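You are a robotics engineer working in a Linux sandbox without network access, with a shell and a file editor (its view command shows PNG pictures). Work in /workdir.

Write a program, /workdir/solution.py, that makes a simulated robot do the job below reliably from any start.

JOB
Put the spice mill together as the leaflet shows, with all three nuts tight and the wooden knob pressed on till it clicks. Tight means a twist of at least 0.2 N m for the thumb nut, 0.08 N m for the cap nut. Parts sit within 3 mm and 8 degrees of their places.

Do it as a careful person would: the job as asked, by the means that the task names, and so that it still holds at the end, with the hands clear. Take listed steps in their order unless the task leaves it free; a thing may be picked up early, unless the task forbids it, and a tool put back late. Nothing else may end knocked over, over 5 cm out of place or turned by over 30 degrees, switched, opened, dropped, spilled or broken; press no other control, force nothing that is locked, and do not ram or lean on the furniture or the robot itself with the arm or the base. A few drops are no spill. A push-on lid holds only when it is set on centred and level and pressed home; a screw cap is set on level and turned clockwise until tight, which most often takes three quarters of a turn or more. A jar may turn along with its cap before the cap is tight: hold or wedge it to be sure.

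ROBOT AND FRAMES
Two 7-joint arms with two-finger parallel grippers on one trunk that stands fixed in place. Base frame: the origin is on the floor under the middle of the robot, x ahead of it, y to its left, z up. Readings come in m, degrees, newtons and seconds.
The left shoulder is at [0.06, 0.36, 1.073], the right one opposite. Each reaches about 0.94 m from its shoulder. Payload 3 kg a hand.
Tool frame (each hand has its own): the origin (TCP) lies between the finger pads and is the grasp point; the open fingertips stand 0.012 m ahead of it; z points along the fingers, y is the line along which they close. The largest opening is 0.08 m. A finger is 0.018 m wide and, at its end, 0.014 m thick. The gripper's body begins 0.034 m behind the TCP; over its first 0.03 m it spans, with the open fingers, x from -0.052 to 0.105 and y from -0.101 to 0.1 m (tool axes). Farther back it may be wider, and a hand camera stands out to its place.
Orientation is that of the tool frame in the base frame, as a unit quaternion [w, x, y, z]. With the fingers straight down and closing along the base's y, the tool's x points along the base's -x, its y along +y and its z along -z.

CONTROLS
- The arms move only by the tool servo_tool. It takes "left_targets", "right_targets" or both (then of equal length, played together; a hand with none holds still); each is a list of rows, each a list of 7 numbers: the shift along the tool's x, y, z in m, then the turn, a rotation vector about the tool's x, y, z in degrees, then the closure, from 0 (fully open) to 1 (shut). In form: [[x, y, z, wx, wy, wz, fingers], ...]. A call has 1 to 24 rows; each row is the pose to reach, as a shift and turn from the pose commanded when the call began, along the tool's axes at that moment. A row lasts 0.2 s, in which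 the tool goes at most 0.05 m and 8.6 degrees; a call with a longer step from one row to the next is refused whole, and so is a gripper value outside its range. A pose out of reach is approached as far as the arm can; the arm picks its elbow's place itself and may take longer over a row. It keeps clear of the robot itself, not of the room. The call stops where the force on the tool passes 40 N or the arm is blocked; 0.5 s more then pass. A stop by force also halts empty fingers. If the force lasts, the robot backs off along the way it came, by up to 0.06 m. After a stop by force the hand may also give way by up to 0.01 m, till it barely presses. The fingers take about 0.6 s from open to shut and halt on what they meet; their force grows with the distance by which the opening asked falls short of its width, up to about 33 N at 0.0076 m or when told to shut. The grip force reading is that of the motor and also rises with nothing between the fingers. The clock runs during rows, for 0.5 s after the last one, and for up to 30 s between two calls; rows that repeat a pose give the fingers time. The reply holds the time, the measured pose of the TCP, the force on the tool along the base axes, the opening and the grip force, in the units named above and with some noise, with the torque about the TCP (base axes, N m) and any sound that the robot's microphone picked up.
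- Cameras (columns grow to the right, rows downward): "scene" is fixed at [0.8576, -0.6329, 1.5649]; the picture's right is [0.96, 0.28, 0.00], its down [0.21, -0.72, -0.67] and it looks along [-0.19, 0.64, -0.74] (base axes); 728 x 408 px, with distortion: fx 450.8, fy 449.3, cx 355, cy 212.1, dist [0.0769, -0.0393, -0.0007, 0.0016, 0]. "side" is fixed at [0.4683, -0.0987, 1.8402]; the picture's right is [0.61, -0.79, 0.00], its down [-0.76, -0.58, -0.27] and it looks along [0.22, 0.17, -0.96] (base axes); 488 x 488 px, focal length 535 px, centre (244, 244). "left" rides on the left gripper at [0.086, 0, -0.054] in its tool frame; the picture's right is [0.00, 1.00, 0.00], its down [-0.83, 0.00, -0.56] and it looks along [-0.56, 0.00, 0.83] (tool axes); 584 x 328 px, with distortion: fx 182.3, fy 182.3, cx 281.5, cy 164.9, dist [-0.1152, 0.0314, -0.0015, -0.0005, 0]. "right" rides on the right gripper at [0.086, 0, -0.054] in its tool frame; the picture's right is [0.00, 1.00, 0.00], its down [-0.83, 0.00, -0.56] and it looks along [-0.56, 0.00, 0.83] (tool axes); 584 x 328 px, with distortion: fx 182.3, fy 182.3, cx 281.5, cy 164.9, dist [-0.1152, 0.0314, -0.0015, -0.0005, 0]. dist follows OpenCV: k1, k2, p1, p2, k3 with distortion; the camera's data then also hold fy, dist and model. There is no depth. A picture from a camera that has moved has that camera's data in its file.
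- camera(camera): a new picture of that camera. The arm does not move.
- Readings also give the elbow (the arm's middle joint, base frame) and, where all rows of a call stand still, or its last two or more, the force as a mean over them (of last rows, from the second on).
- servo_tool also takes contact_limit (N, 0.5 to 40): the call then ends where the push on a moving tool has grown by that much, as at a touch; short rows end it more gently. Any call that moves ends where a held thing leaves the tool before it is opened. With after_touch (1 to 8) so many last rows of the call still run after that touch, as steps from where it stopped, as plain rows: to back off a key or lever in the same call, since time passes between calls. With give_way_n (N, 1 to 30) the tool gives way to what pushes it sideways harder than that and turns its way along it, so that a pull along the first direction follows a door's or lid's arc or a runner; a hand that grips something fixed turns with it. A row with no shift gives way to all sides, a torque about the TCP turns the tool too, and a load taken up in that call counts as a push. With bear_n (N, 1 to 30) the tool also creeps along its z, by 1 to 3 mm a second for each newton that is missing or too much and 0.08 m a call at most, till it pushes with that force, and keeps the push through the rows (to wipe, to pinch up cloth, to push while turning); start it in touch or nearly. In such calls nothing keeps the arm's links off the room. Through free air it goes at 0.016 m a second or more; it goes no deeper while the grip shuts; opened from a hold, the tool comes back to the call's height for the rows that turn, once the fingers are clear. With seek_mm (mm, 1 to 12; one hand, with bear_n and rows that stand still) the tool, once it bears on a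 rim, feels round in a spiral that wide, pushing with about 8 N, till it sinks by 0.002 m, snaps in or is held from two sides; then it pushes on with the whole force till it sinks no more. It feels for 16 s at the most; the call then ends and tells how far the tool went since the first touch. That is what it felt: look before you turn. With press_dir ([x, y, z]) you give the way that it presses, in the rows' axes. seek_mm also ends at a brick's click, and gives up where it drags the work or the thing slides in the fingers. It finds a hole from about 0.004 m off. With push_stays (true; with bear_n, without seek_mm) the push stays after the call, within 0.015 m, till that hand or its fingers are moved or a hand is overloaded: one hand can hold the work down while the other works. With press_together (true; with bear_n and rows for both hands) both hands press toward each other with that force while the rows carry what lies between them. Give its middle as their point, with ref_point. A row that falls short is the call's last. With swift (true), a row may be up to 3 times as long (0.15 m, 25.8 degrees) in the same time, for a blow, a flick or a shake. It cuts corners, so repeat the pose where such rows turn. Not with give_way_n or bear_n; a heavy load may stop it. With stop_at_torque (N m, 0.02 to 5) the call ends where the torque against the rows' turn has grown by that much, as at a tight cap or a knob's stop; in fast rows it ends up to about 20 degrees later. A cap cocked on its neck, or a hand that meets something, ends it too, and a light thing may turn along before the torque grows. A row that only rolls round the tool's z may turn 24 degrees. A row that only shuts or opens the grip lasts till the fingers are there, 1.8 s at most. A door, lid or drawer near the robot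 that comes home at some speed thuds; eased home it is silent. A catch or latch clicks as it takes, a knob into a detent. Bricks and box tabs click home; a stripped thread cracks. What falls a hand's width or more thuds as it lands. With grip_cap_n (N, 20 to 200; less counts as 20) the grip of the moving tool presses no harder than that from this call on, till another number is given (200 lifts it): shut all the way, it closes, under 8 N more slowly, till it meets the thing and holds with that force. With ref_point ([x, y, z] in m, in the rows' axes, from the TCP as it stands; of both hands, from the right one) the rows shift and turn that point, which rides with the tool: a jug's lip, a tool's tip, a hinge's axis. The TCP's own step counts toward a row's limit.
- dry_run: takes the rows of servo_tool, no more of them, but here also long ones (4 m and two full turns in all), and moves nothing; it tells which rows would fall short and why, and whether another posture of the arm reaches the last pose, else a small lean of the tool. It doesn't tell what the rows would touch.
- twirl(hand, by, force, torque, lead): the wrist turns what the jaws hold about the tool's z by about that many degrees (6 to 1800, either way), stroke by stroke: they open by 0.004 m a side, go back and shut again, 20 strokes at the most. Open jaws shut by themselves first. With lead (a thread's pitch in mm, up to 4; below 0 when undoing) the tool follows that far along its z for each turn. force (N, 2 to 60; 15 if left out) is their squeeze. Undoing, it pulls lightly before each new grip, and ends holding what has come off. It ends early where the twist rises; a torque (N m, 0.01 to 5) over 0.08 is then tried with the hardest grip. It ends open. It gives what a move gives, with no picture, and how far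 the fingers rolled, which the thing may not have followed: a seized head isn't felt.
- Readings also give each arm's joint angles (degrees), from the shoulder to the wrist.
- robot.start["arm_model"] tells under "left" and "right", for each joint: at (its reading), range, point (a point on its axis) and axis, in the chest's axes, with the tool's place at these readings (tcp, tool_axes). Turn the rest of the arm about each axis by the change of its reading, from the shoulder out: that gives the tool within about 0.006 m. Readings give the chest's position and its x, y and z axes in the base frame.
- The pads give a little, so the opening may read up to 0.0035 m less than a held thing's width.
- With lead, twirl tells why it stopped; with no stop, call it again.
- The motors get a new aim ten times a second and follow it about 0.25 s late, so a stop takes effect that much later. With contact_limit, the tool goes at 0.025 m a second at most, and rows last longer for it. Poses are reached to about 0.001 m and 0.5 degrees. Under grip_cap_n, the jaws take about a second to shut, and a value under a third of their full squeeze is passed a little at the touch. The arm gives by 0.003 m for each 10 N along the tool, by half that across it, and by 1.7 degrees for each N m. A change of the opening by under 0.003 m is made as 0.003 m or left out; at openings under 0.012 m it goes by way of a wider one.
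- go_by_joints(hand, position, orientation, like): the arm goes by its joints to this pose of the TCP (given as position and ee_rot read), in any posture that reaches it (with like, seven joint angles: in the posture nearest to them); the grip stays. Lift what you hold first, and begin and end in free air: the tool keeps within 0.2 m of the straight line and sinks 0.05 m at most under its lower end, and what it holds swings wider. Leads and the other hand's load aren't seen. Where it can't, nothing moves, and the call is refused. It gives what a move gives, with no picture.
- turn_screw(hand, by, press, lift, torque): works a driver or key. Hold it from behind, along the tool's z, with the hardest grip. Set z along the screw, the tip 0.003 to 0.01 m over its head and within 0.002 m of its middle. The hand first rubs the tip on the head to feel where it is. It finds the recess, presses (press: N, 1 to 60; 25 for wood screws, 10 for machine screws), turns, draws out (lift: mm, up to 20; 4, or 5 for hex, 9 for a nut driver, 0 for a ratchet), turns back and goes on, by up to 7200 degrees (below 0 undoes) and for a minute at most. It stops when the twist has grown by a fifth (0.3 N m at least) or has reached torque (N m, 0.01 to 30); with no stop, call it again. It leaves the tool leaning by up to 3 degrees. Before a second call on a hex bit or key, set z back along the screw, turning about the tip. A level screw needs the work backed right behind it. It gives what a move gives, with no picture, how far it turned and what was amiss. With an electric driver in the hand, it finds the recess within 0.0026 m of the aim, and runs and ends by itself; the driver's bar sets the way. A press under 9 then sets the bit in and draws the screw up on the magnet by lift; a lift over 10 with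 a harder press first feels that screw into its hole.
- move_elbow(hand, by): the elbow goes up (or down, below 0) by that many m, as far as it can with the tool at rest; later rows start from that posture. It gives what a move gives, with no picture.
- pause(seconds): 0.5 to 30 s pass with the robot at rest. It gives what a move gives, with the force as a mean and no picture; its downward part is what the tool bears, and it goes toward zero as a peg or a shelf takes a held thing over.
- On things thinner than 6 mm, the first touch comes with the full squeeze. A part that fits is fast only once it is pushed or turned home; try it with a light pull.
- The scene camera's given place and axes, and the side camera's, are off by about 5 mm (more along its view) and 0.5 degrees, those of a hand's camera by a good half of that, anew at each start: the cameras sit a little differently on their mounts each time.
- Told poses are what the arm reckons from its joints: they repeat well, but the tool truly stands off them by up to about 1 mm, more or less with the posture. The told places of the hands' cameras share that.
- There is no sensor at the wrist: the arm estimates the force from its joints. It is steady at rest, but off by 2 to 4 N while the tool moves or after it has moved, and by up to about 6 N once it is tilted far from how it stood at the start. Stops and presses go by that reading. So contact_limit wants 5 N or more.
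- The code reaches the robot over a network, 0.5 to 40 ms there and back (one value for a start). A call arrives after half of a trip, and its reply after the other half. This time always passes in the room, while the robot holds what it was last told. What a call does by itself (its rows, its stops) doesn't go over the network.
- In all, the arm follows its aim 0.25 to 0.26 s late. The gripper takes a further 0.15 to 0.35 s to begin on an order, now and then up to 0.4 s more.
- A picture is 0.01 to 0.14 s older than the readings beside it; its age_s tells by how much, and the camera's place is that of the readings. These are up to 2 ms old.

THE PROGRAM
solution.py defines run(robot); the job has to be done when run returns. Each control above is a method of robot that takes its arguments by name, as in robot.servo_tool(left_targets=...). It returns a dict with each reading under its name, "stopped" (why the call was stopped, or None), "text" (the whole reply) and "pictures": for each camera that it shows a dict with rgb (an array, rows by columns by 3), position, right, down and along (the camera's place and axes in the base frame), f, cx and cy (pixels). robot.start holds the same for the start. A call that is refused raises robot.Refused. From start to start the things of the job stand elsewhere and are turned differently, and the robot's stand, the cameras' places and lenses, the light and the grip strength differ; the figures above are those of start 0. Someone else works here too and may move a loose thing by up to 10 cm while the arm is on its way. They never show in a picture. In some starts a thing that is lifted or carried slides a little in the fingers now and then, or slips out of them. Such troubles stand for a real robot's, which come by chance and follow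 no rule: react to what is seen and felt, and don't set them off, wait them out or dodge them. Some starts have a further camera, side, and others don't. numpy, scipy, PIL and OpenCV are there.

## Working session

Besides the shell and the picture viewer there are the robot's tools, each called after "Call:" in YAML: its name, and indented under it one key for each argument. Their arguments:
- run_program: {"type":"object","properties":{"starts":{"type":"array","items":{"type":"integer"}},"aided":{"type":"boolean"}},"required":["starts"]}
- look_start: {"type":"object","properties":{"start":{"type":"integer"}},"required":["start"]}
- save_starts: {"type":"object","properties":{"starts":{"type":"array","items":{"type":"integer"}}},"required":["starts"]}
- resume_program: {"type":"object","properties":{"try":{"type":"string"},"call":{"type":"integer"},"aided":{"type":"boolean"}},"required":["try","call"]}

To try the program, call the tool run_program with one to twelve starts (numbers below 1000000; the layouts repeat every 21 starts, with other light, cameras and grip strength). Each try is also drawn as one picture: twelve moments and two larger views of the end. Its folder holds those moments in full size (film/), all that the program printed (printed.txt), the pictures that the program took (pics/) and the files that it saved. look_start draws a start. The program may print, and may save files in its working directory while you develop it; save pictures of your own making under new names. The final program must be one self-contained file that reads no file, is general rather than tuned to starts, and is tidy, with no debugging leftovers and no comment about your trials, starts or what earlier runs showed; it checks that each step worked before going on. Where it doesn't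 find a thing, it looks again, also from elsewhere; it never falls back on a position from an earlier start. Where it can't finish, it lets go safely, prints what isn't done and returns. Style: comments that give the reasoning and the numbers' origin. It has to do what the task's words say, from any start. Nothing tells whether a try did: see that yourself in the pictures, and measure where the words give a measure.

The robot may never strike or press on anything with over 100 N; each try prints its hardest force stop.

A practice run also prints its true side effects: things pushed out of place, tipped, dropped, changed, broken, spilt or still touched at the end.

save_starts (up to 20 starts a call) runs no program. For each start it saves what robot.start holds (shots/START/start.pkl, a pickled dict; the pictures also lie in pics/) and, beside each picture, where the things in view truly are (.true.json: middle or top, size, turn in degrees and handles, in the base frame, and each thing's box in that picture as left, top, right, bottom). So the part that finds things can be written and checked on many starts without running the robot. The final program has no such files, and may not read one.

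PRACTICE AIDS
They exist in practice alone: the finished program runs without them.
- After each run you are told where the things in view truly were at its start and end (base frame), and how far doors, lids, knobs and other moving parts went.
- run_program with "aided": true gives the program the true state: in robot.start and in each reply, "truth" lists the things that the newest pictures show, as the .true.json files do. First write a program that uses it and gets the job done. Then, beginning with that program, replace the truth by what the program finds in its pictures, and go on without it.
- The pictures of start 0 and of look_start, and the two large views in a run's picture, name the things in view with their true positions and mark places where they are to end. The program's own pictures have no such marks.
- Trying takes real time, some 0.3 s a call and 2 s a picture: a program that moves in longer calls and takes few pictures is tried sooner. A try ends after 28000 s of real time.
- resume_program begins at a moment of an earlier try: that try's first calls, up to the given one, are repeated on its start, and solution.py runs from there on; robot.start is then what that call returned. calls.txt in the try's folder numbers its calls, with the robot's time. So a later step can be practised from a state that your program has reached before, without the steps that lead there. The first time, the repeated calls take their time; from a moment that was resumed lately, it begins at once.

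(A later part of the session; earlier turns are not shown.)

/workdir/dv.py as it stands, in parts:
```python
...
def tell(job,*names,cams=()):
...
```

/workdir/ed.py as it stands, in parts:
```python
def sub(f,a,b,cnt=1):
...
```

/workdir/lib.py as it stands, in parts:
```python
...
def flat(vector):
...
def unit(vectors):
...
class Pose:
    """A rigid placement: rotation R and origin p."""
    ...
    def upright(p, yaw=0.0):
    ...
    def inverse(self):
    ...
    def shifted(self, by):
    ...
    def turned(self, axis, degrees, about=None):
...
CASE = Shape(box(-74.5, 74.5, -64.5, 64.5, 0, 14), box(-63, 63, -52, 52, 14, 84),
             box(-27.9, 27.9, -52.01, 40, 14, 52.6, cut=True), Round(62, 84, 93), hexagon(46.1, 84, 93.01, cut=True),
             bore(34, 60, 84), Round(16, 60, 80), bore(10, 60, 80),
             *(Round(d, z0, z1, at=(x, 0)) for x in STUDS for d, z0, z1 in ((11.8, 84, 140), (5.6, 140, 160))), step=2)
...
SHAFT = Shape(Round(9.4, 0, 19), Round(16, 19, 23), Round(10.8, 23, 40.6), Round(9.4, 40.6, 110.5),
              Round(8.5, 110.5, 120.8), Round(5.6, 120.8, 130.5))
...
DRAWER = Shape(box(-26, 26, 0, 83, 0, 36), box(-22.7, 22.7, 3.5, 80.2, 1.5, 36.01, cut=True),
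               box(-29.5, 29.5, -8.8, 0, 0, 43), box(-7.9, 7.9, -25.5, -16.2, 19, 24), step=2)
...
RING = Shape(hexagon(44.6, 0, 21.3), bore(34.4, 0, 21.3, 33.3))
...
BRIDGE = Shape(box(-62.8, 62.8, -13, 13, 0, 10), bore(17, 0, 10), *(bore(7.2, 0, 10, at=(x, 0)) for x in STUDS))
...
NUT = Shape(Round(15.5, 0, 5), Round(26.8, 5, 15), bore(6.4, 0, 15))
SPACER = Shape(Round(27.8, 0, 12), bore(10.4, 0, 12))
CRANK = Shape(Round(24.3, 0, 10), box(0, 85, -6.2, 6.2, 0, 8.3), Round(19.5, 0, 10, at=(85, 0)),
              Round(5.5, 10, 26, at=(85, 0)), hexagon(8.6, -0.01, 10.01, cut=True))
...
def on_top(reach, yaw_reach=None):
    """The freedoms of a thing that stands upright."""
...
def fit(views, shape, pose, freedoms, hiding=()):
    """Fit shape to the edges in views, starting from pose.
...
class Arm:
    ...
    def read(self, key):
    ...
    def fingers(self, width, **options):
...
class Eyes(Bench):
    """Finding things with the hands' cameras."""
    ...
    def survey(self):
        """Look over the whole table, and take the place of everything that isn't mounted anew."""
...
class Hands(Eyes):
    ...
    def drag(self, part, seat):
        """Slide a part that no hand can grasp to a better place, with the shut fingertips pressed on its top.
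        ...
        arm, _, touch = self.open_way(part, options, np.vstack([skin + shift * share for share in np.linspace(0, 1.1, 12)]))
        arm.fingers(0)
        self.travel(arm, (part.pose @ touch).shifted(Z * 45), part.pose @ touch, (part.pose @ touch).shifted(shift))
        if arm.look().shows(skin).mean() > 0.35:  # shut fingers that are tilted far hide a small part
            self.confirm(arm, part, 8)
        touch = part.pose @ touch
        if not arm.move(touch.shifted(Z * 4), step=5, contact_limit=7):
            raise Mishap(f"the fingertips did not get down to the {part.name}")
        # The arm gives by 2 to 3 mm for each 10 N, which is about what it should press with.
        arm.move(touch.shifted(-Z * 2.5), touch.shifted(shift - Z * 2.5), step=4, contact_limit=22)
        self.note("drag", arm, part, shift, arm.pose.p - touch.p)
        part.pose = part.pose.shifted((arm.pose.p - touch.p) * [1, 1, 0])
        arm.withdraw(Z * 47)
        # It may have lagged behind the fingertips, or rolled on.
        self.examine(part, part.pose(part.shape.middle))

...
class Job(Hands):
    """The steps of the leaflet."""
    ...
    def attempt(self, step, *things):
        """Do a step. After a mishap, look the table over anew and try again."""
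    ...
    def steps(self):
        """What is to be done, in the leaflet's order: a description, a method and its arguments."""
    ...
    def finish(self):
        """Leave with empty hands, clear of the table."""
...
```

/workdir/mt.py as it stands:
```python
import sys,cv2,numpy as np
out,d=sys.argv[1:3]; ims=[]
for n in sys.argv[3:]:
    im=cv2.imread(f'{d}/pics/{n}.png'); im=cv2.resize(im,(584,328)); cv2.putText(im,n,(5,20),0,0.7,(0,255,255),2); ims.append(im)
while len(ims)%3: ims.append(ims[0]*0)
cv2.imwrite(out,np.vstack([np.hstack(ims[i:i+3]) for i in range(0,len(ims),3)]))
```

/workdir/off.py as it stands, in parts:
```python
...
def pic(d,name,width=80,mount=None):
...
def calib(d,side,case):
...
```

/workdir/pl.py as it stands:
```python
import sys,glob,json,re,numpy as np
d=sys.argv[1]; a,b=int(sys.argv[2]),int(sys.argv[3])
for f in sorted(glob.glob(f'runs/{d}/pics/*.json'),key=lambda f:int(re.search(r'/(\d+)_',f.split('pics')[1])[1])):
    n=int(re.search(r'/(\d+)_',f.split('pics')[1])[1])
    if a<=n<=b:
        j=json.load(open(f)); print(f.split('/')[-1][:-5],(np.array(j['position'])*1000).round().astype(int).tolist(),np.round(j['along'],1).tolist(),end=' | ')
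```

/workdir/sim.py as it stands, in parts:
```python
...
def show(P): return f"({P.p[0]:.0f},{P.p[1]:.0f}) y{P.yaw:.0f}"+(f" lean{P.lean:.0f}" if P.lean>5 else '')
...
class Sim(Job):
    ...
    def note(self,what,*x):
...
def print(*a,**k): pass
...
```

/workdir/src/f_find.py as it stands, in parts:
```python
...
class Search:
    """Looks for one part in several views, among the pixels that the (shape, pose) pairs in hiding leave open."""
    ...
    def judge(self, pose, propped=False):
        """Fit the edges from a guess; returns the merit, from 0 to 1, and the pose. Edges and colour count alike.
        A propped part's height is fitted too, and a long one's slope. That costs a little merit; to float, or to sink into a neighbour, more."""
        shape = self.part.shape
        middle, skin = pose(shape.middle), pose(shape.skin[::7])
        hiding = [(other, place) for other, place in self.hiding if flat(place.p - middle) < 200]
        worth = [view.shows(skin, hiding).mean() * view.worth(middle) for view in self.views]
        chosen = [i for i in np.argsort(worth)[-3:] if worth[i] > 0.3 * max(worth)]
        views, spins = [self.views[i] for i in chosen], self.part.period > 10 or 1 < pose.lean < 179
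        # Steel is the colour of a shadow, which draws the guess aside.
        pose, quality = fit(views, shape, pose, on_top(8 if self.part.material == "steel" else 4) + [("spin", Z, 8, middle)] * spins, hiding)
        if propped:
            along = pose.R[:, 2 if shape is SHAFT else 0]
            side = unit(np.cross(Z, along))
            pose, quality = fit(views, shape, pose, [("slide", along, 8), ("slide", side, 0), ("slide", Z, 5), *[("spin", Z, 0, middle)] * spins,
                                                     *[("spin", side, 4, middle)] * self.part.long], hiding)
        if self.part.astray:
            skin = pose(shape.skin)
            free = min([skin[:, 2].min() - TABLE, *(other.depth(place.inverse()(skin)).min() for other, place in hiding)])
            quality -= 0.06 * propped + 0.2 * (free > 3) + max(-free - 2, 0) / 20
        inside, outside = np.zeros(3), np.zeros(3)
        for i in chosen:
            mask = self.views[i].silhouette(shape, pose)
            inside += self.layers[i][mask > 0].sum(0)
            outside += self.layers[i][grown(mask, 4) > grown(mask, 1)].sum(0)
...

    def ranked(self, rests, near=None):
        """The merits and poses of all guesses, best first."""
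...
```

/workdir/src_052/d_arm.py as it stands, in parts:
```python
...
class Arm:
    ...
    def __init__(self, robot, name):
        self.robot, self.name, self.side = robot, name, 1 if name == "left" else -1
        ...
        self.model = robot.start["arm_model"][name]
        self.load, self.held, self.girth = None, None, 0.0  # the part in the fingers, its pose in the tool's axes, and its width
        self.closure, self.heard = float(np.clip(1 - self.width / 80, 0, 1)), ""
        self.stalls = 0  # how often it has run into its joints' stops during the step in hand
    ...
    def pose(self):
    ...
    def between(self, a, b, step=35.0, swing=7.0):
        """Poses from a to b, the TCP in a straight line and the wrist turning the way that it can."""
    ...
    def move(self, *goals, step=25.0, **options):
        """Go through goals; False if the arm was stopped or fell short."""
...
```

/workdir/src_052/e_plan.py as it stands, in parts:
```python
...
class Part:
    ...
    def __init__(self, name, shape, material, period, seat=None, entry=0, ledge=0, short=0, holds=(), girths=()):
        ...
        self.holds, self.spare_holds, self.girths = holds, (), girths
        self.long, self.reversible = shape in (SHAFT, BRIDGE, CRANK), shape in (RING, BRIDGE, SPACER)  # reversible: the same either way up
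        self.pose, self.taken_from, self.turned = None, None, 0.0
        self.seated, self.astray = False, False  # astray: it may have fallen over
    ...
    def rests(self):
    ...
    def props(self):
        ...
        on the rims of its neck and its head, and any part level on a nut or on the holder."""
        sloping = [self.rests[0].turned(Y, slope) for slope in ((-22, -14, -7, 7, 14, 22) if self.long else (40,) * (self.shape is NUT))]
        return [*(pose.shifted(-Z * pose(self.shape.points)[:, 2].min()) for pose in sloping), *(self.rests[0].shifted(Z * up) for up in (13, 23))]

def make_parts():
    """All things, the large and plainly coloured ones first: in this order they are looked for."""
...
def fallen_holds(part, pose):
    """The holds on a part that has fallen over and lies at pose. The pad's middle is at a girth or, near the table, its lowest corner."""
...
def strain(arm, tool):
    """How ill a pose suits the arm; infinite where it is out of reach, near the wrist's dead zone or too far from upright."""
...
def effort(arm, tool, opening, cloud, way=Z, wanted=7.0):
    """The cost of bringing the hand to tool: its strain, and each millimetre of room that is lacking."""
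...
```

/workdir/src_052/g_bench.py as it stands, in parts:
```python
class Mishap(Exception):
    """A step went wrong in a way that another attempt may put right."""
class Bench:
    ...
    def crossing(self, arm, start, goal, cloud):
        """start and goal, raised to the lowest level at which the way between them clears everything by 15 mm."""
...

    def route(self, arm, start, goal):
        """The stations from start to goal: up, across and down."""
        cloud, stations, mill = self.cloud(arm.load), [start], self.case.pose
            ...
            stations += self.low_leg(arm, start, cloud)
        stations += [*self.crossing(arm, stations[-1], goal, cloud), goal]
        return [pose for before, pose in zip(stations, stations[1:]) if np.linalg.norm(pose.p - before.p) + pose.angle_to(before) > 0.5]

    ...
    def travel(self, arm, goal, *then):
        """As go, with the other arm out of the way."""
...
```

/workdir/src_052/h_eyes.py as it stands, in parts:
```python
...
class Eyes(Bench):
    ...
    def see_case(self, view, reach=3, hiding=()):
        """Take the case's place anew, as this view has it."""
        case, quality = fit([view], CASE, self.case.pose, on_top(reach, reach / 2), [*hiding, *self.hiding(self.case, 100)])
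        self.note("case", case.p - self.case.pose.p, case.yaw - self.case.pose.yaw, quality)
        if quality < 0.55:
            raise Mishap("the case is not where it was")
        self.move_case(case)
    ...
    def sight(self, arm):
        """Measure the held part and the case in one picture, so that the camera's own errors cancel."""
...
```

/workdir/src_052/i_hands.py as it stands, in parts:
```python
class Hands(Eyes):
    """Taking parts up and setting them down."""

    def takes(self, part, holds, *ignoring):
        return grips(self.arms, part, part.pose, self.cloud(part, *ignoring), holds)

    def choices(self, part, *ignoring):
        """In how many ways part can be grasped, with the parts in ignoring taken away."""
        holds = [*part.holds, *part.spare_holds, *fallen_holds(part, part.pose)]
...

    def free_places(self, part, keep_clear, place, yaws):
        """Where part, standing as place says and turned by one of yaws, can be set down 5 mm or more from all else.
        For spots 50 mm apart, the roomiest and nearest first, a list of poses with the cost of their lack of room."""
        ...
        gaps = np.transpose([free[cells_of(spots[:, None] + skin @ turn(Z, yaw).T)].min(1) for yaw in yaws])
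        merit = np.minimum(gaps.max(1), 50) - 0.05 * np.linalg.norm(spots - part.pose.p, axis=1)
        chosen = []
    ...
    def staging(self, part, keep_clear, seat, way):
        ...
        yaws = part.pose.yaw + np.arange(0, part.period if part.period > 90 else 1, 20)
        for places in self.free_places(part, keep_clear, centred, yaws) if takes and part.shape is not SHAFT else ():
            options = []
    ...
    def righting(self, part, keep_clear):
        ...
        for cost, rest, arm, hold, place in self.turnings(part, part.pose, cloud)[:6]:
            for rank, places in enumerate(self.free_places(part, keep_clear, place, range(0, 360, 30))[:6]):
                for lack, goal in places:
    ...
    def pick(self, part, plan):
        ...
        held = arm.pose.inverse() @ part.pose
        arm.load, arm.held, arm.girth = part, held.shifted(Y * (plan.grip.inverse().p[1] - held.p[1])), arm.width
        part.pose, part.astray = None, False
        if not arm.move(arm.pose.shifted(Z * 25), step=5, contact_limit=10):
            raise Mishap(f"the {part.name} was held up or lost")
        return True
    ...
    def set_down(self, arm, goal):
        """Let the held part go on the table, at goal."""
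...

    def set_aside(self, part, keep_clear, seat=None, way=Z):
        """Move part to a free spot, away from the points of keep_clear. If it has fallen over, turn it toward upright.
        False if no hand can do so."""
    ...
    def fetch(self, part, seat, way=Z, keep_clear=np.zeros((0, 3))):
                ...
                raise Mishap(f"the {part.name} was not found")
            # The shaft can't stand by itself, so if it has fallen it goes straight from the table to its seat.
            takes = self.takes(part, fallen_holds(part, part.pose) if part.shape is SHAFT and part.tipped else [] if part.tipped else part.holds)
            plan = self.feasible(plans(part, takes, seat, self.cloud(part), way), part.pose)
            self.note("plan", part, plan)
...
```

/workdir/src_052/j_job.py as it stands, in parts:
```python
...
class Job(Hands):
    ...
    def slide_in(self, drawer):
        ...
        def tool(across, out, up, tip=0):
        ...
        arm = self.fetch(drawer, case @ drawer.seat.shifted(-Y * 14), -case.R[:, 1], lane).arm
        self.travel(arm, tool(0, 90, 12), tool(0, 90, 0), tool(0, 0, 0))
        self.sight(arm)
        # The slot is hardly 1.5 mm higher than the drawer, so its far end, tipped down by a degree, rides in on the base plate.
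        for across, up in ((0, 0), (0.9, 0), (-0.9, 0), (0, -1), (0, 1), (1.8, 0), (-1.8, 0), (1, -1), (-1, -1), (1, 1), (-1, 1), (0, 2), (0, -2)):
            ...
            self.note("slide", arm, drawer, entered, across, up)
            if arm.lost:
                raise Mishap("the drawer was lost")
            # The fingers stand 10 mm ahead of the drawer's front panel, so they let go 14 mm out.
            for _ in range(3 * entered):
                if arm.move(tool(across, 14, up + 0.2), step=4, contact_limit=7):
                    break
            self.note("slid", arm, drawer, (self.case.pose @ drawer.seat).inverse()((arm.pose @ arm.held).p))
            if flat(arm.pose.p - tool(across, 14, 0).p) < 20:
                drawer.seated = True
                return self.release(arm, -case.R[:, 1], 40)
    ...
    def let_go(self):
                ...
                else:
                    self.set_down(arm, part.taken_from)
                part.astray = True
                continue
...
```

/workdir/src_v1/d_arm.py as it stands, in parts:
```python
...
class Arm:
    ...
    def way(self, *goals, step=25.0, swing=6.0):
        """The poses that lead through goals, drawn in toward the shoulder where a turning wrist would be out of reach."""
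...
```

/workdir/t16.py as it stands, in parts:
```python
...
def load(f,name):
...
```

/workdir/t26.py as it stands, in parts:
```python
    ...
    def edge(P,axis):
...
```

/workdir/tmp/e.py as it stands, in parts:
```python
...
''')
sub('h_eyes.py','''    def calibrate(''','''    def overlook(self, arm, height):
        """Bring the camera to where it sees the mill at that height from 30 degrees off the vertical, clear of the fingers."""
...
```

```bash
cd /workdir && cp -r src src_052b 2>/dev/null; cat > e_.py <<'EOF'
from ed import *
sub('h_eyes.py','''        """Take the case's place anew, as this view has it."""
        case, quality = fit([view], CASE, self.case.pose, on_top(reach, reach / 2), [*hiding, *self.hiding(self.case, 100)])
        self.note("case", case.p - self.case.pose.p, case.yaw - self.case.pose.yaw, quality)
        if quality < 0.55:
''','''        """Take the case's place anew, as this view has it. Where little of it shows, past a held part or from the side,
        a wide search may settle on parallel edges; so a narrow one is made too, and less is asked."""
        least, hiding = 0.4 if hiding else 0.55 - 0.03 * self.setbacks, [*hiding, *self.hiding(self.case, 100)]
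        case, quality = max((fit([view], CASE, self.case.pose, on_top(by, by / 2), hiding) for by in (reach, 1)), key=lambda found: found[1])
        self.note("case", case.p - self.case.pose.p, case.yaw - self.case.pose.yaw, quality)
        if quality < least:
''')
sub('e_plan.py','''        self.long, self.reversible = shape in (SHAFT, BRIDGE, CRANK), shape in (RING, BRIDGE, SPACER)  # reversible: the same either way up
''','''        self.long, self.lengthwise = shape in (SHAFT, BRIDGE, CRANK, DRAWER), {SHAFT: Z, DRAWER: Y}.get(shape, X)
        self.reversible = shape in (RING, BRIDGE, SPACER)  # the same either way up
''')
sub('e_plan.py','''        sloping = [self.rests[0].turned(Y, slope) for slope in ((-22, -14, -7, 7, 14, 22) if self.long else (40,) * (self.shape is NUT))]
''','''        across = unit(np.cross(Z, self.rests[0].R @ self.lengthwise))
        sloping = [self.rests[0].turned(across, slope) for slope in ((-22, -14, -7, 7, 14, 22) if self.long else (40,) * (self.shape is NUT))]
''')
sub('f_find.py','''            along = pose.R[:, 2 if shape is SHAFT else 0]
''','''            along = pose.R @ self.part.lengthwise
''')
sub('i_hands.py','''            # The shaft can't stand by itself, so if it has fallen it goes straight from the table to its seat.
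            takes = self.takes(part, fallen_holds(part, part.pose) if part.shape is SHAFT and part.tipped else [] if part.tipped else part.holds)
''','''            # What lies aslope is first set down level. The shaft can't stand by itself, so it goes straight from the table to its seat.
            takes = self.takes(part, fallen_holds(part, part.pose) if part.shape is SHAFT and part.tipped else [] if part.pose.lean > 4 else part.holds)
''')
sub('i_hands.py','''        arm.load, arm.held, arm.girth = part, held.shifted(Y * (plan.grip.inverse().p[1] - held.p[1])), arm.width
        part.pose, part.astray = None, False
        if not arm.move(arm.pose.shifted(Z * 25), step=5, contact_limit=10):
''','''        arm.held = arm.took = held.shifted(Y * (plan.grip.inverse().p[1] - held.p[1]))
        arm.load, arm.girth, part.pose, part.astray = part, arm.width, None, False
        # A drawer that has slipped at its slot may lie with its far end under the slot's upper edge.
        in_slot = part.shape is DRAWER and flat(thought([0, 83, 0]) - self.case.pose([0, -45, 0])) < 20
        free = [arm.pose.shifted(Z - 22 * self.case.pose.R[:, 1])] * in_slot
        if not arm.move(*free, [arm.pose, *free][-1].shifted(Z * 25), step=5, contact_limit=10):
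''')
sub('d_arm.py','''        self.load, self.held, self.girth = None, None, 0.0  # the part in the fingers, its pose in the tool's axes, and its width
''','''        self.load, self.girth = None, 0.0  # the part in the fingers, and its width
        self.held, self.took = None, None  # its pose in the tool's axes: as last measured, and as it was grasped
''')
sub('i_hands.py','''    def set_aside(self, part, keep_clear, seat=None, way=Z):
''','''    def put_down(self, arm):
        """Set the held part down as it lay, where there is room for it and the hand is at ease. No spot is tried twice."""
        part, arm.held = arm.load, arm.took
        lay, cloud = Pose(R=part.taken_from.R), self.cloud(part)
        lay = lay.shifted(-lay(part.shape.middle) * [1, 1, 0] - Z * lay(part.shape.points)[:, 2].min())
        spots = self.free_places(part, self.tried, lay, [0], part.taken_from.p)[:12]
        options = [(rank / 2 + lack + effort(arm, goal @ arm.held.inverse(), arm.width + 6, cloud), goal) for rank, [(lack, goal)] in enumerate(spots)]
        _, goal = min([(99, part.taken_from), *options], key=lambda option: option[0])
        self.note("put down", arm, part, goal, _)
        self.tried = np.vstack([self.tried, goal.p])
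        self.set_down(arm, goal)

    def set_aside(self, part, keep_clear, seat=None, way=Z):
''')
sub('i_hands.py','''    def free_places(self, part, keep_clear, place, yaws):
''','''    def free_places(self, part, keep_clear, place, yaws, near):
''')
sub('i_hands.py','''np.linalg.norm(spots - part.pose.p, axis=1)''','''np.linalg.norm(spots - near, axis=1)''')
sub('i_hands.py','''self.free_places(part, keep_clear, centred, yaws) if''','''self.free_places(part, keep_clear, centred, yaws, part.pose.p) if''')
sub('i_hands.py','''self.free_places(part, keep_clear, place, range(0, 360, 30))[:6]''','''self.free_places(part, keep_clear, place, range(0, 360, 30), part.pose.p)[:6]''')
sub('i_hands.py','''    """Taking parts up and setting them down."""

''','''    """Taking parts up and setting them down."""

    def __init__(self, robot):
        super().__init__(robot)
        self.tried = np.zeros((0, 3))  # where a held part was to be put down after a mishap

''')
sub('j_job.py','''                    self.set_down(arm, part.taken_from)
''','''                    self.put_down(arm)
''')
sub('j_job.py','''        self.travel(arm, tool(0, 90, 12), tool(0, 90, 0), tool(0, 0, 0))
        self.sight(arm)
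''','''        self.travel(arm, tool(0, 110, 32), tool(0, 90, 0), tool(0, 0, 0))
        arm.move(tool(0, 90, 12), step=5, contact_limit=7)
        self.sight(arm)
''')
sub('j_job.py','''            if arm.lost:
                raise Mishap("the drawer was lost")
            # The fingers stand 10 mm ahead of the drawer's front panel, so they let go 14 mm out.
            for _ in range(3 * entered):
                if arm.move(tool(across, 14, up + 0.2), step=4, contact_limit=7):
                    break
''','''            # The fingers stand 10 mm ahead of the drawer's front panel, so they let go 14 mm out.
            for _ in range(3 * entered):
                if arm.lost or arm.move(tool(across, 14, up + 0.2), step=4, contact_limit=7):
                    break
            if arm.lost:
                raise Mishap("the drawer was lost")
''')
sub('g_bench.py','''    def route(self, arm, start, goal):
''','''    def detour(self, arm, start, goal, cloud):
        """As crossing. But a load that would have to go high is taken round the front of what is in the way,
        as long as that keeps it 40 mm within the table's edge."""
        ways, poses = [self.crossing(arm, start, goal, cloud)], arm.between(start, goal, 10)
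        for back in (30, 60, 90) if ways[0][0].p[2] > max(start.p[2], goal.p[2]) + 45 else ():
            via = poses[len(poses) // 2].shifted(-X * back)
            if (via @ arm.held)(arm.load.shape.middle)[0] > 590 and strain(arm, via) < np.inf:
                first = self.crossing(arm, start, via, cloud)
                ways.append(first + self.crossing(arm, first[1], goal, cloud))
        return min(ways, key=lambda way: way[-1].p[2] + 10 * len(way))

    def route(self, arm, start, goal):
''')
sub('g_bench.py','''        stations += [*self.crossing(arm, stations[-1], goal, cloud), goal]
''','''        stations += [*(self.detour if arm.load and len(stations) == 1 else self.crossing)(arm, stations[-1], goal, cloud), goal]
''')
EOF
python3 e_.py && ./mk.sh && cat > t53.py <<'EOF'
from off import *
import time
d='052_start1030'; m,case,q=calib(d,'left',Pose.upright([756,80,740],-90)); print(m.p,show(case),q)
P=make_parts(); dr=P['drawer']; dr.astray=True
print([(show(r),r.R[:,1].round(2)) for r in dr.props])
for ns in (('240_left','243_left','246_left'),('265_left','270_left','274_left'),('357_left','362_left','366_left'),('707_left','710_left','713_left')):
    V=[pic(d,n,80,m) for n in ns]; t=time.time()
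    R=Search(V,dr,[(CASE,case)]).ranked(dr.rests+dr.props,case([0,-100,0]))
    print(ns,round(time.time()-t),[(round(a,2),(case.inverse()@b).p.round(1).tolist(),round((case.inverse()@b).yaw),round(b.lean,1)) for a,b in R[:4]])
EOF
grep -n "truly" runs/052_start1030/printed.txt | head -2; python3 - <<'EOF'
import json,glob
print(glob.glob('/workdir/runs/052_start1030/*'))
EOF
python3 -c "
import pickle;L=pickle.load(open('/workdir/layouts.pkl','rb'));print(L[1030%21]['case'])"
```

```text
['/workdir/runs/052_start1030/film', '/workdir/runs/052_start1030/calls.txt', '/workdir/runs/052_start1030/solution.py', '/workdir/runs/052_start1030/printed.txt', '/workdir/runs/052_start1030/pics', '/workdir/runs/052_start1030/film.png']
(np.float64(764.0), np.float64(73.0), -93.0)
```

```bash
cd /workdir && sed -i 's/\[756,80,740\],-90/[764,73,740],-93/' t53.py && python3 t53.py; python3 pl.py 052_start1022 560 800
```

```text
[ 0.68927054 -1.70267374 -3.37259546] [763.8  73.3 740. ] yaw -92.9 lean 0.0 0.9225738048553467
[('[  0.  -23.1   3.3] yaw 0.0 lean 22.0', array([0.  , 0.93, 0.37])), ('[  0.  -23.1   2.1] yaw 0.0 lean 14.0', array([0.  , 0.97, 0.24])), ('[  0.  -23.1   1.1] yaw 0.0 lean 7.0', array([0.  , 0.99, 0.12])), ('[  0.  -23.1  10.1] yaw 0.0 lean 7.0', array([ 0.  ,  0.99, -0.12])), ('[  0.  -23.1  20.1] yaw 0.0 lean 14.0', array([ 0.  ,  0.97, -0.24])), ('[  0.  -23.1  31.1] yaw 0.0 lean 22.0', array([ 0.  ,  0.93, -0.37])), ('[  0.  -23.1  13. ] yaw 0.0 lean 0.0', array([0., 1., 0.])), ('[  0.  -23.1  23. ] yaw 0.0 lean 0.0', array([0., 1., 0.]))]
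('240_left', '243_left', '246_left') 42 [(np.float64(0.71), [1.4, -140.6, 2.1], 0, 8.9), (np.float64(0.71), [1.4, -140.6, 2.1], 0, 8.9), (np.float64(0.71), [1.4, -140.6, 2.1], 0, 8.9), (np.float64(0.71), [1.4, -140.6, 2.1], 0, 8.9)]
('265_left', '270_left', '274_left') 47 [(np.float64(0.72), [1.2, -140.2, 1.6], 0, 9.6), (np.float64(0.72), [1.2, -140.2, 1.6], 0, 9.6), (np.float64(0.72), [1.2, -140.2, 1.6], 0, 9.6), (np.float64(0.72), [1.2, -140.2, 1.6], 0, 9.6)]
('357_left', '362_left', '366_left') 35 [(np.float64(0.73), [1.4, -141.3, 2.2], 0, 9.0), (np.float64(0.73), [1.4, -141.3, 2.2], 0, 9.0), (np.float64(0.73), [1.4, -141.3, 2.2], 0, 9.0), (np.float64(0.73), [1.4, -141.3, 2.2], 0, 9.0)]
('707_left', '710_left', '713_left') 37 [(np.float64(0.75), [5.3, -144.1, 2.1], 3, 8.7), (np.float64(0.75), [5.3, -144.1, 2.1], 3, 8.7), (np.float64(0.75), [5.3, -144.1, 2.1], 3, 8.7), (np.float64(0.75), [5.3, -144.1, 2.1], 3, 8.7)]
560_right [818, -190, 873] [0.0, -0.0, -1.0] | 562_right [817, -189, 851] [0.0, -0.0, -1.0] | 572_right [776, 46, 1051] [0.0, -0.0, -1.0] | 581_right [635, 39, 1067] [0.2, 0.0, -1.0] | 590_left [717, -185, 859] [-0.3, 0.5, -0.8] | 592_left [716, -186, 833] [-0.3, 0.5, -0.8] | 594_left [716, -186, 810] [-0.3, 0.5, -0.8] | 603_left [788, -18, 1011] [-0.3, 0.4, -0.8] | 613_left [634, 48, 1079] [0.2, -0.0, -1.0] | 620_right [954, -216, 907] [0.2, 0.1, -1.0] | 622_right [954, -216, 881] [0.2, 0.1, -1.0] | 624_right [954, -217, 858] [0.2, 0.1, -1.0] | 636_right [760, 51, 1059] [0.2, 0.0, -1.0] | 649_right [738, -250, 1054] [-0.2, 0.0, -1.0] | 652_right [739, -104, 1057] [-0.2, -0.0, -1.0] | 655_right [738, 40, 1056] [-0.2, 0.0, -1.0] | 658_right [820, 41, 1070] [0.0, 0.0, -1.0] | 661_right [819, -104, 1068] [0.0, 0.0, -1.0] | 664_right [819, -249, 1070] [0.0, -0.0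, -1.0] | 670_left [739, 450, 1055] [-0.2, 0.0, -1.0] | 673_left [738, 305, 1056] [-0.2, 0.0, -1.0] | 676_left [738, 159, 1055] [-0.3, 0.0, -1.0] | 679_left [819, 160, 1070] [0.0, -0.0, -1.0] | 682_left [819, 305, 1068] [0.0, -0.0, -1.0] | 685_left [819, 451, 1068] [0.0, 0.0, -1.0] | 691_right [865, -232, 916] [0.1, 0.0, -1.0] | 694_right [927, -166, 916] [0.1, 0.0, -1.0] | 697_right [945, -277, 914] [0.1, 0.0, -1.0] | 704_right [954, -214, 908] [0.2, 0.1, -1.0] | 706_right [955, -214, 880] [0.2, 0.1, -1.0] | 708_right [954, -214, 858] [0.2, 0.1, -1.0] | 721_right [759, 52, 1058] [0.2, 0.0, -1.0] | 734_right [739, -341, 1056] [-0.2, 0.0, -1.0] | 737_right [739, -194, 1056] [-0.3, -0.0, -1.0] | 740_right [738, -49, 1057] [-0.2, -0.0, -1.0] | 743_right [819, -50, 1069] [0.0, 0.0, -1.0] | 746_right [820, -196, 1069] [0.0, 0.0, -1.0] | 749_right [819, -340, 1070] [0.0, 0.0, -1.0] | 755_left [738, 361, 1056] [-0.2, -0.0, -1.0] | 758_left [738, 214, 1055] [-0.3, 0.0, -1.0] | 761_left [738, 70, 1056] [-0.2, -0.0, -1.0] | 765_left [819, 69, 1068] [0.0, 0.0, -1.0] | 768_left [819, 215, 1069] [0.0, -0.0, -1.0] | 771_left [819, 360, 1068] [0.0, -0.0, -1.0] | 777_right [878, -268, 932] [0.1, 0.0, -1.0] | 780_right [892, -170, 930] [0.1, 0.0, -1.0] | 783_right [972, -256, 931] [0.1, 0.0, -1.0] | 787_right [776, -321, 916] [0.0, -0.0, -1.0] | 789_right [776, -318, 889] [0.0, -0.0, -1.0] | 791_right [776, -320, 867] [0.0, -0.0, -1.0] | 
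```

```bash
cd /workdir && python3 pl.py 052_start1022 786 960; echo; grep -n "camera" runs/052_start1022/calls.txt | wc -l
```

```text
787_right [776, -321, 916] [0.0, -0.0, -1.0] | 789_right [776, -318, 889] [0.0, -0.0, -1.0] | 791_right [776, -320, 867] [0.0, -0.0, -1.0] | 805_right [947, -220, 922] [0.3, 0.0, -1.0] | 814_right [744, -314, 930] [0.1, 0.0, -1.0] | 817_right [762, -215, 932] [0.1, 0.0, -1.0] | 820_right [844, -306, 929] [0.1, 0.0, -1.0] | 827_right [738, -295, 1056] [-0.2, 0.0, -1.0] | 830_right [738, -149, 1056] [-0.2, -0.0, -1.0] | 833_right [739, -4, 1057] [-0.2, 0.0, -1.0] | 836_right [820, -5, 1069] [0.0, 0.0, -1.0] | 839_right [819, -149, 1070] [0.0, -0.0, -1.0] | 842_right [819, -294, 1070] [0.0, -0.0, -1.0] | 848_left [739, 405, 1055] [-0.2, -0.0, -1.0] | 851_left [738, 260, 1056] [-0.3, 0.0, -1.0] | 854_left [737, 114, 1056] [-0.2, -0.0, -1.0] | 857_left [820, 115, 1068] [0.0, -0.0, -1.0] | 860_left [819, 260, 1068] [0.0, 0.0, -1.0] | 863_left [820, 405, 1069] [0.0, -0.0, -1.0] | 869_right [914, -277, 901] [0.1, 0.0, -1.0] | 872_right [877, -201, 900] [0.1, 0.0, -1.0] | 875_right [957, -224, 905] [0.1, 0.0, -1.0] | 880_right [948, -221, 921] [0.3, 0.0, -1.0] | 890_right [781, -323, 901] [0.1, 0.0, -1.0] | 893_right [745, -247, 900] [0.1, 0.0, -1.0] | 896_right [846, -269, 901] [0.1, 0.0, -1.0] | 903_right [738, -251, 1056] [-0.2, -0.0, -1.0] | 906_right [738, -103, 1056] [-0.2, -0.0, -1.0] | 909_right [738, 40, 1057] [-0.2, -0.0, -1.0] | 912_right [820, 42, 1068] [0.0, -0.0, -1.0] | 915_right [820, -104, 1069] [0.0, 0.0, -1.0] | 918_right [820, -250, 1069] [0.0, 0.0, -1.0] | 924_left [738, 450, 1056] [-0.2, 0.0, -1.0] | 927_left [739, 306, 1055] [-0.2, 0.0, -1.0] | 930_left [738, 159, 1055] [-0.3, -0.0, -1.0] | 933_left [820, 160, 1069] [0.0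, -0.0, -1.0] | 936_left [819, 304, 1068] [0.0, -0.0, -1.0] | 939_left [818, 450, 1070] [0.0, -0.0, -1.0] | 945_right [949, -277, 917] [0.1, 0.0, -1.0] | 949_right [866, -233, 915] [0.1, 0.0, -1.0] | 952_right [960, -190, 916] [0.1, 0.0, -1.0] | 956_right [949, -220, 923] [0.3, -0.0, -1.0] | 
246
```

```bash
cd /workdir && python3 mt.py a.png runs/052_start1022 805_right 814_right 820_right 880_right 956_right 875_right; python3 - <<'EOF'
import re
L=open('/workdir/runs/052_start1022/calls.txt').read().splitlines()
# calls round the drags: find the long servo runs after a camera
out=[l for l in L if 640<int(l.split()[0])<730]
print(' | '.join(l.replace('servo_tool','S').replace('camera','CAM') for l in out))
EOF
```

```text
641 1193.3 s CAM | 642 1193.4 s dry_run | 643 1194.9 s S | 644 1195.0 s CAM | 645 1199.8 s S | 646 1199.8 s dry_run | 647 1200.6 s S | 648 1201.7 s S | 649 1202.4 s S | 650 1202.5 s CAM | 651 1204.2 s S | 652 1204.2 s CAM | 653 1205.8 s S | 654 1205.8 s CAM | 655 1206.5 s S | 656 1207.2 s S | 657 1208.0 s S | 658 1209.6 s S | 659 1211.1 s S | 660 1211.6 s dry_run | 661 1212.9 s S | 662 1215.4 s S | 663 1217.7 s S | 664 1219.8 s S | 665 1220.5 s S | 666 1221.8 s S | 667 1221.8 s CAM | 668 1223.0 s pause | 669 1223.1 s dry_run | 670 1223.9 s S | 671 1227.2 s S | 672 1229.6 s S | 673 1231.7 s S | 674 1232.4 s S | 675 1234.3 s S | 676 1236.8 s S | 677 1238.1 s S | 678 1238.2 s dry_run | 679 1241.6 s S | 680 1241.6 s CAM | 681 1241.6 s dry_run | 682 1243.3 s S | 683 1243.4 s CAM | 684 1243.4 s dry_run | 685 1245.1 s S | 686 1245.2 s CAM | 687 1245.2 s dry_run | 688 1246.7 s S | 689 1246.7 s CAM | 690 1246.8 s dry_run | 691 1248.7 s S | 692 1248.7 s CAM | 693 1248.7 s dry_run | 694 1250.6 s S | 695 1250.6 s CAM | 696 1251.4 s S | 697 1251.4 s dry_run | 698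 1254.8 s S | 699 1254.8 s dry_run | 700 1257.9 s S | 701 1258.0 s CAM | 702 1258.0 s dry_run | 703 1259.7 s S | 704 1259.8 s CAM | 705 1259.8 s dry_run | 706 1261.5 s S | 707 1261.5 s CAM | 708 1261.6 s dry_run | 709 1263.1 s S | 710 1263.1 s CAM | 711 1263.2 s dry_run | 712 1264.9 s S | 713 1264.9 s CAM | 714 1265.0 s dry_run | 715 1267.4 s S | 716 1267.5 s CAM | 717 1272.4 s S | 718 1272.4 s dry_run | 719 1275.7 s S | 720 1275.8 s dry_run | 721 1279.7 s S | 722 1279.7 s CAM | 723 1279.8 s dry_run | 724 1281.1 s S | 725 1281.1 s CAM | 726 1281.2 s dry_run | 727 1282.7 s S | 728 1282.7 s CAM | 729 1309.7 s S
```

View /workdir/a.png

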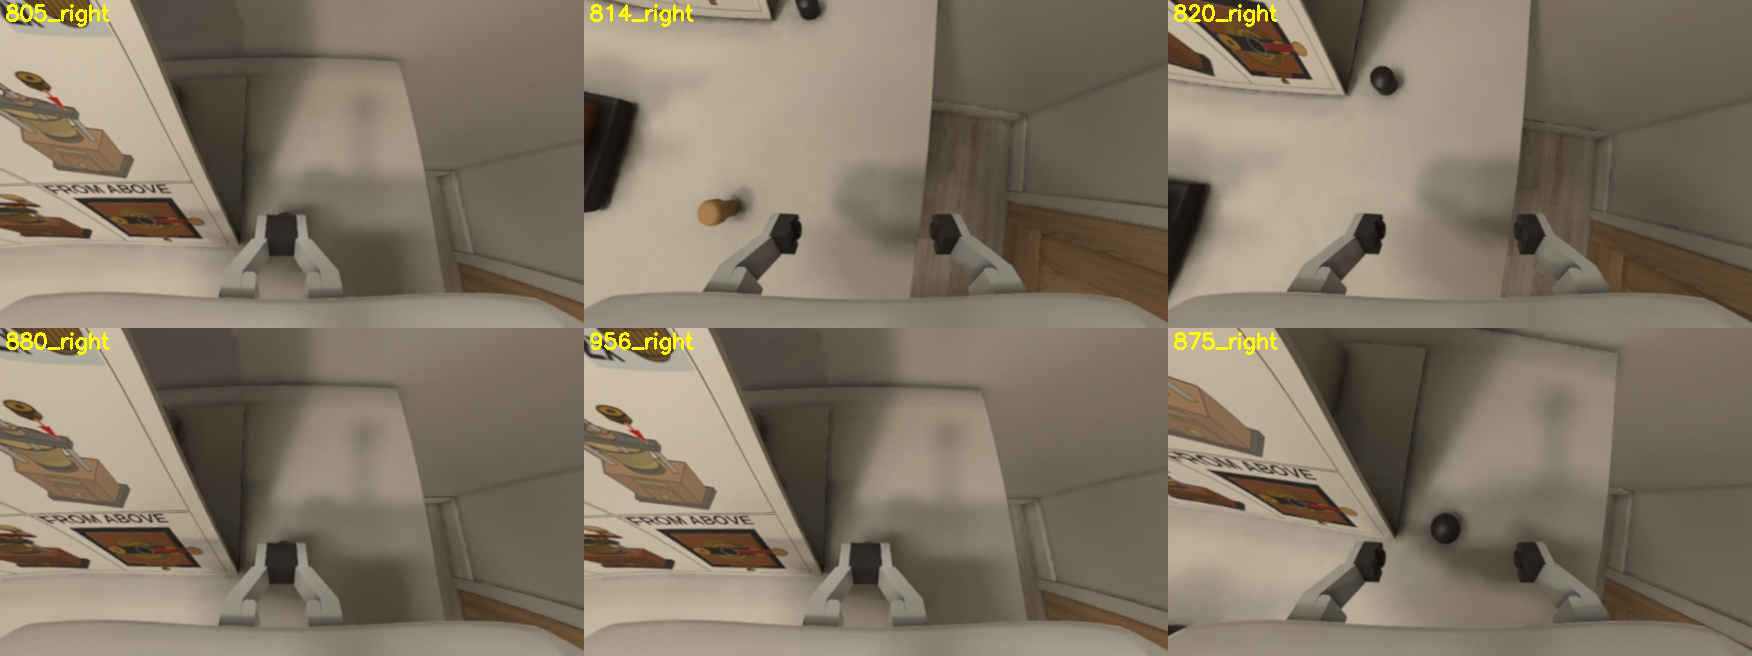

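```bash
cd /workdir && cat > e_.py <<'EOF'
from ed import *
sub('i_hands.py','''        # The arm gives by 2 to 3 mm for each 10 N, which is about what it should press with.
        arm.move(touch.shifted(-Z * 2.5), touch.shifted(shift - Z * 2.5), step=4, contact_limit=22)
''','''        # The top is found by feel. The arm gives by 2 to 3 mm for each 10 N, which is about what it should press with.
        arm.move(touch.shifted(-Z * 7), step=1, contact_limit=6)
        self.note("touched", arm, arm.pose.p - touch.p)
        arm.move(arm.pose.shifted(-Z * 1.5))
        self.note("pressed", arm, arm.pose.p - touch.p)
        arm.move(arm.pose.shifted(shift), step=4, contact_limit=22)
''')
EOF
python3 e_.py && ./mk.sh && cat > y10.py <<'EOF'

import os
START=int(os.getcwd().split('start')[-1]) if 'start' in os.getcwd() else -1
RNG=np.random.default_rng(START); DROP=set()
_sight=Eyes.sight
def sight(self,arm):
    _sight(self,arm); name=arm.load.name
    if name in DROP:
        DROP.discard(name)
        if name=='drawer':
            out=RNG.choice([90,86,80,74]); d=arm.load
            tool=lambda out,up,tip: self.case.pose @ d.seat.shifted([0,-out,up]).turned(X,tip) @ arm.held.inverse()
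            arm.move(tool(90,0.8,-1),step=5); arm.move(tool(out,0.8,-1),step=2.5,contact_limit=6)
            arm.fingers(75); arm.move(arm.pose.shifted(Z*10)); arm.fingers(0); print('DROPPED at',out)
        raise Mishap('forced')
Eyes.sight=sight
def run(robot):
    AIDED[0]='truth' in robot.start; job=Job(robot); out=[]
    job.attempt(job.draw_case)
    for name in RNG.choice(['cap nut','cap nut','thumb nut','knob','spacer','bush','cone'],2,replace=False):
        part=job.parts[name]; print('===== drag',name); tell(job,name,cams=('scene',))
        try:
            p0=part.pose.p; job.drag(part,job.case.pose@part.seat); out.append(f"{name}:{part.pose and round(flat(part.pose.p-p0))}")
        except Exception: print(traceback.format_exc()); out.append(name+':err')
        tell(job,name,cams=('scene',))
        if part.pose is None: job.survey()
    DROP.update(['drawer','shaft','cone'])
    for step in list(job.steps())[1:5]:
        ok=job.attempt(*step[1:]); out.append(f"{step[0][-8:]}:{'ok' if ok else 'FAIL'}{job.setbacks}")
        if not ok: break
        job.note("done",step)
    job.finish(); builtins.print(' '.join(out))
EOF
cat lib.py dv.py y10.py > solution.py
```

```text
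(no output)
```

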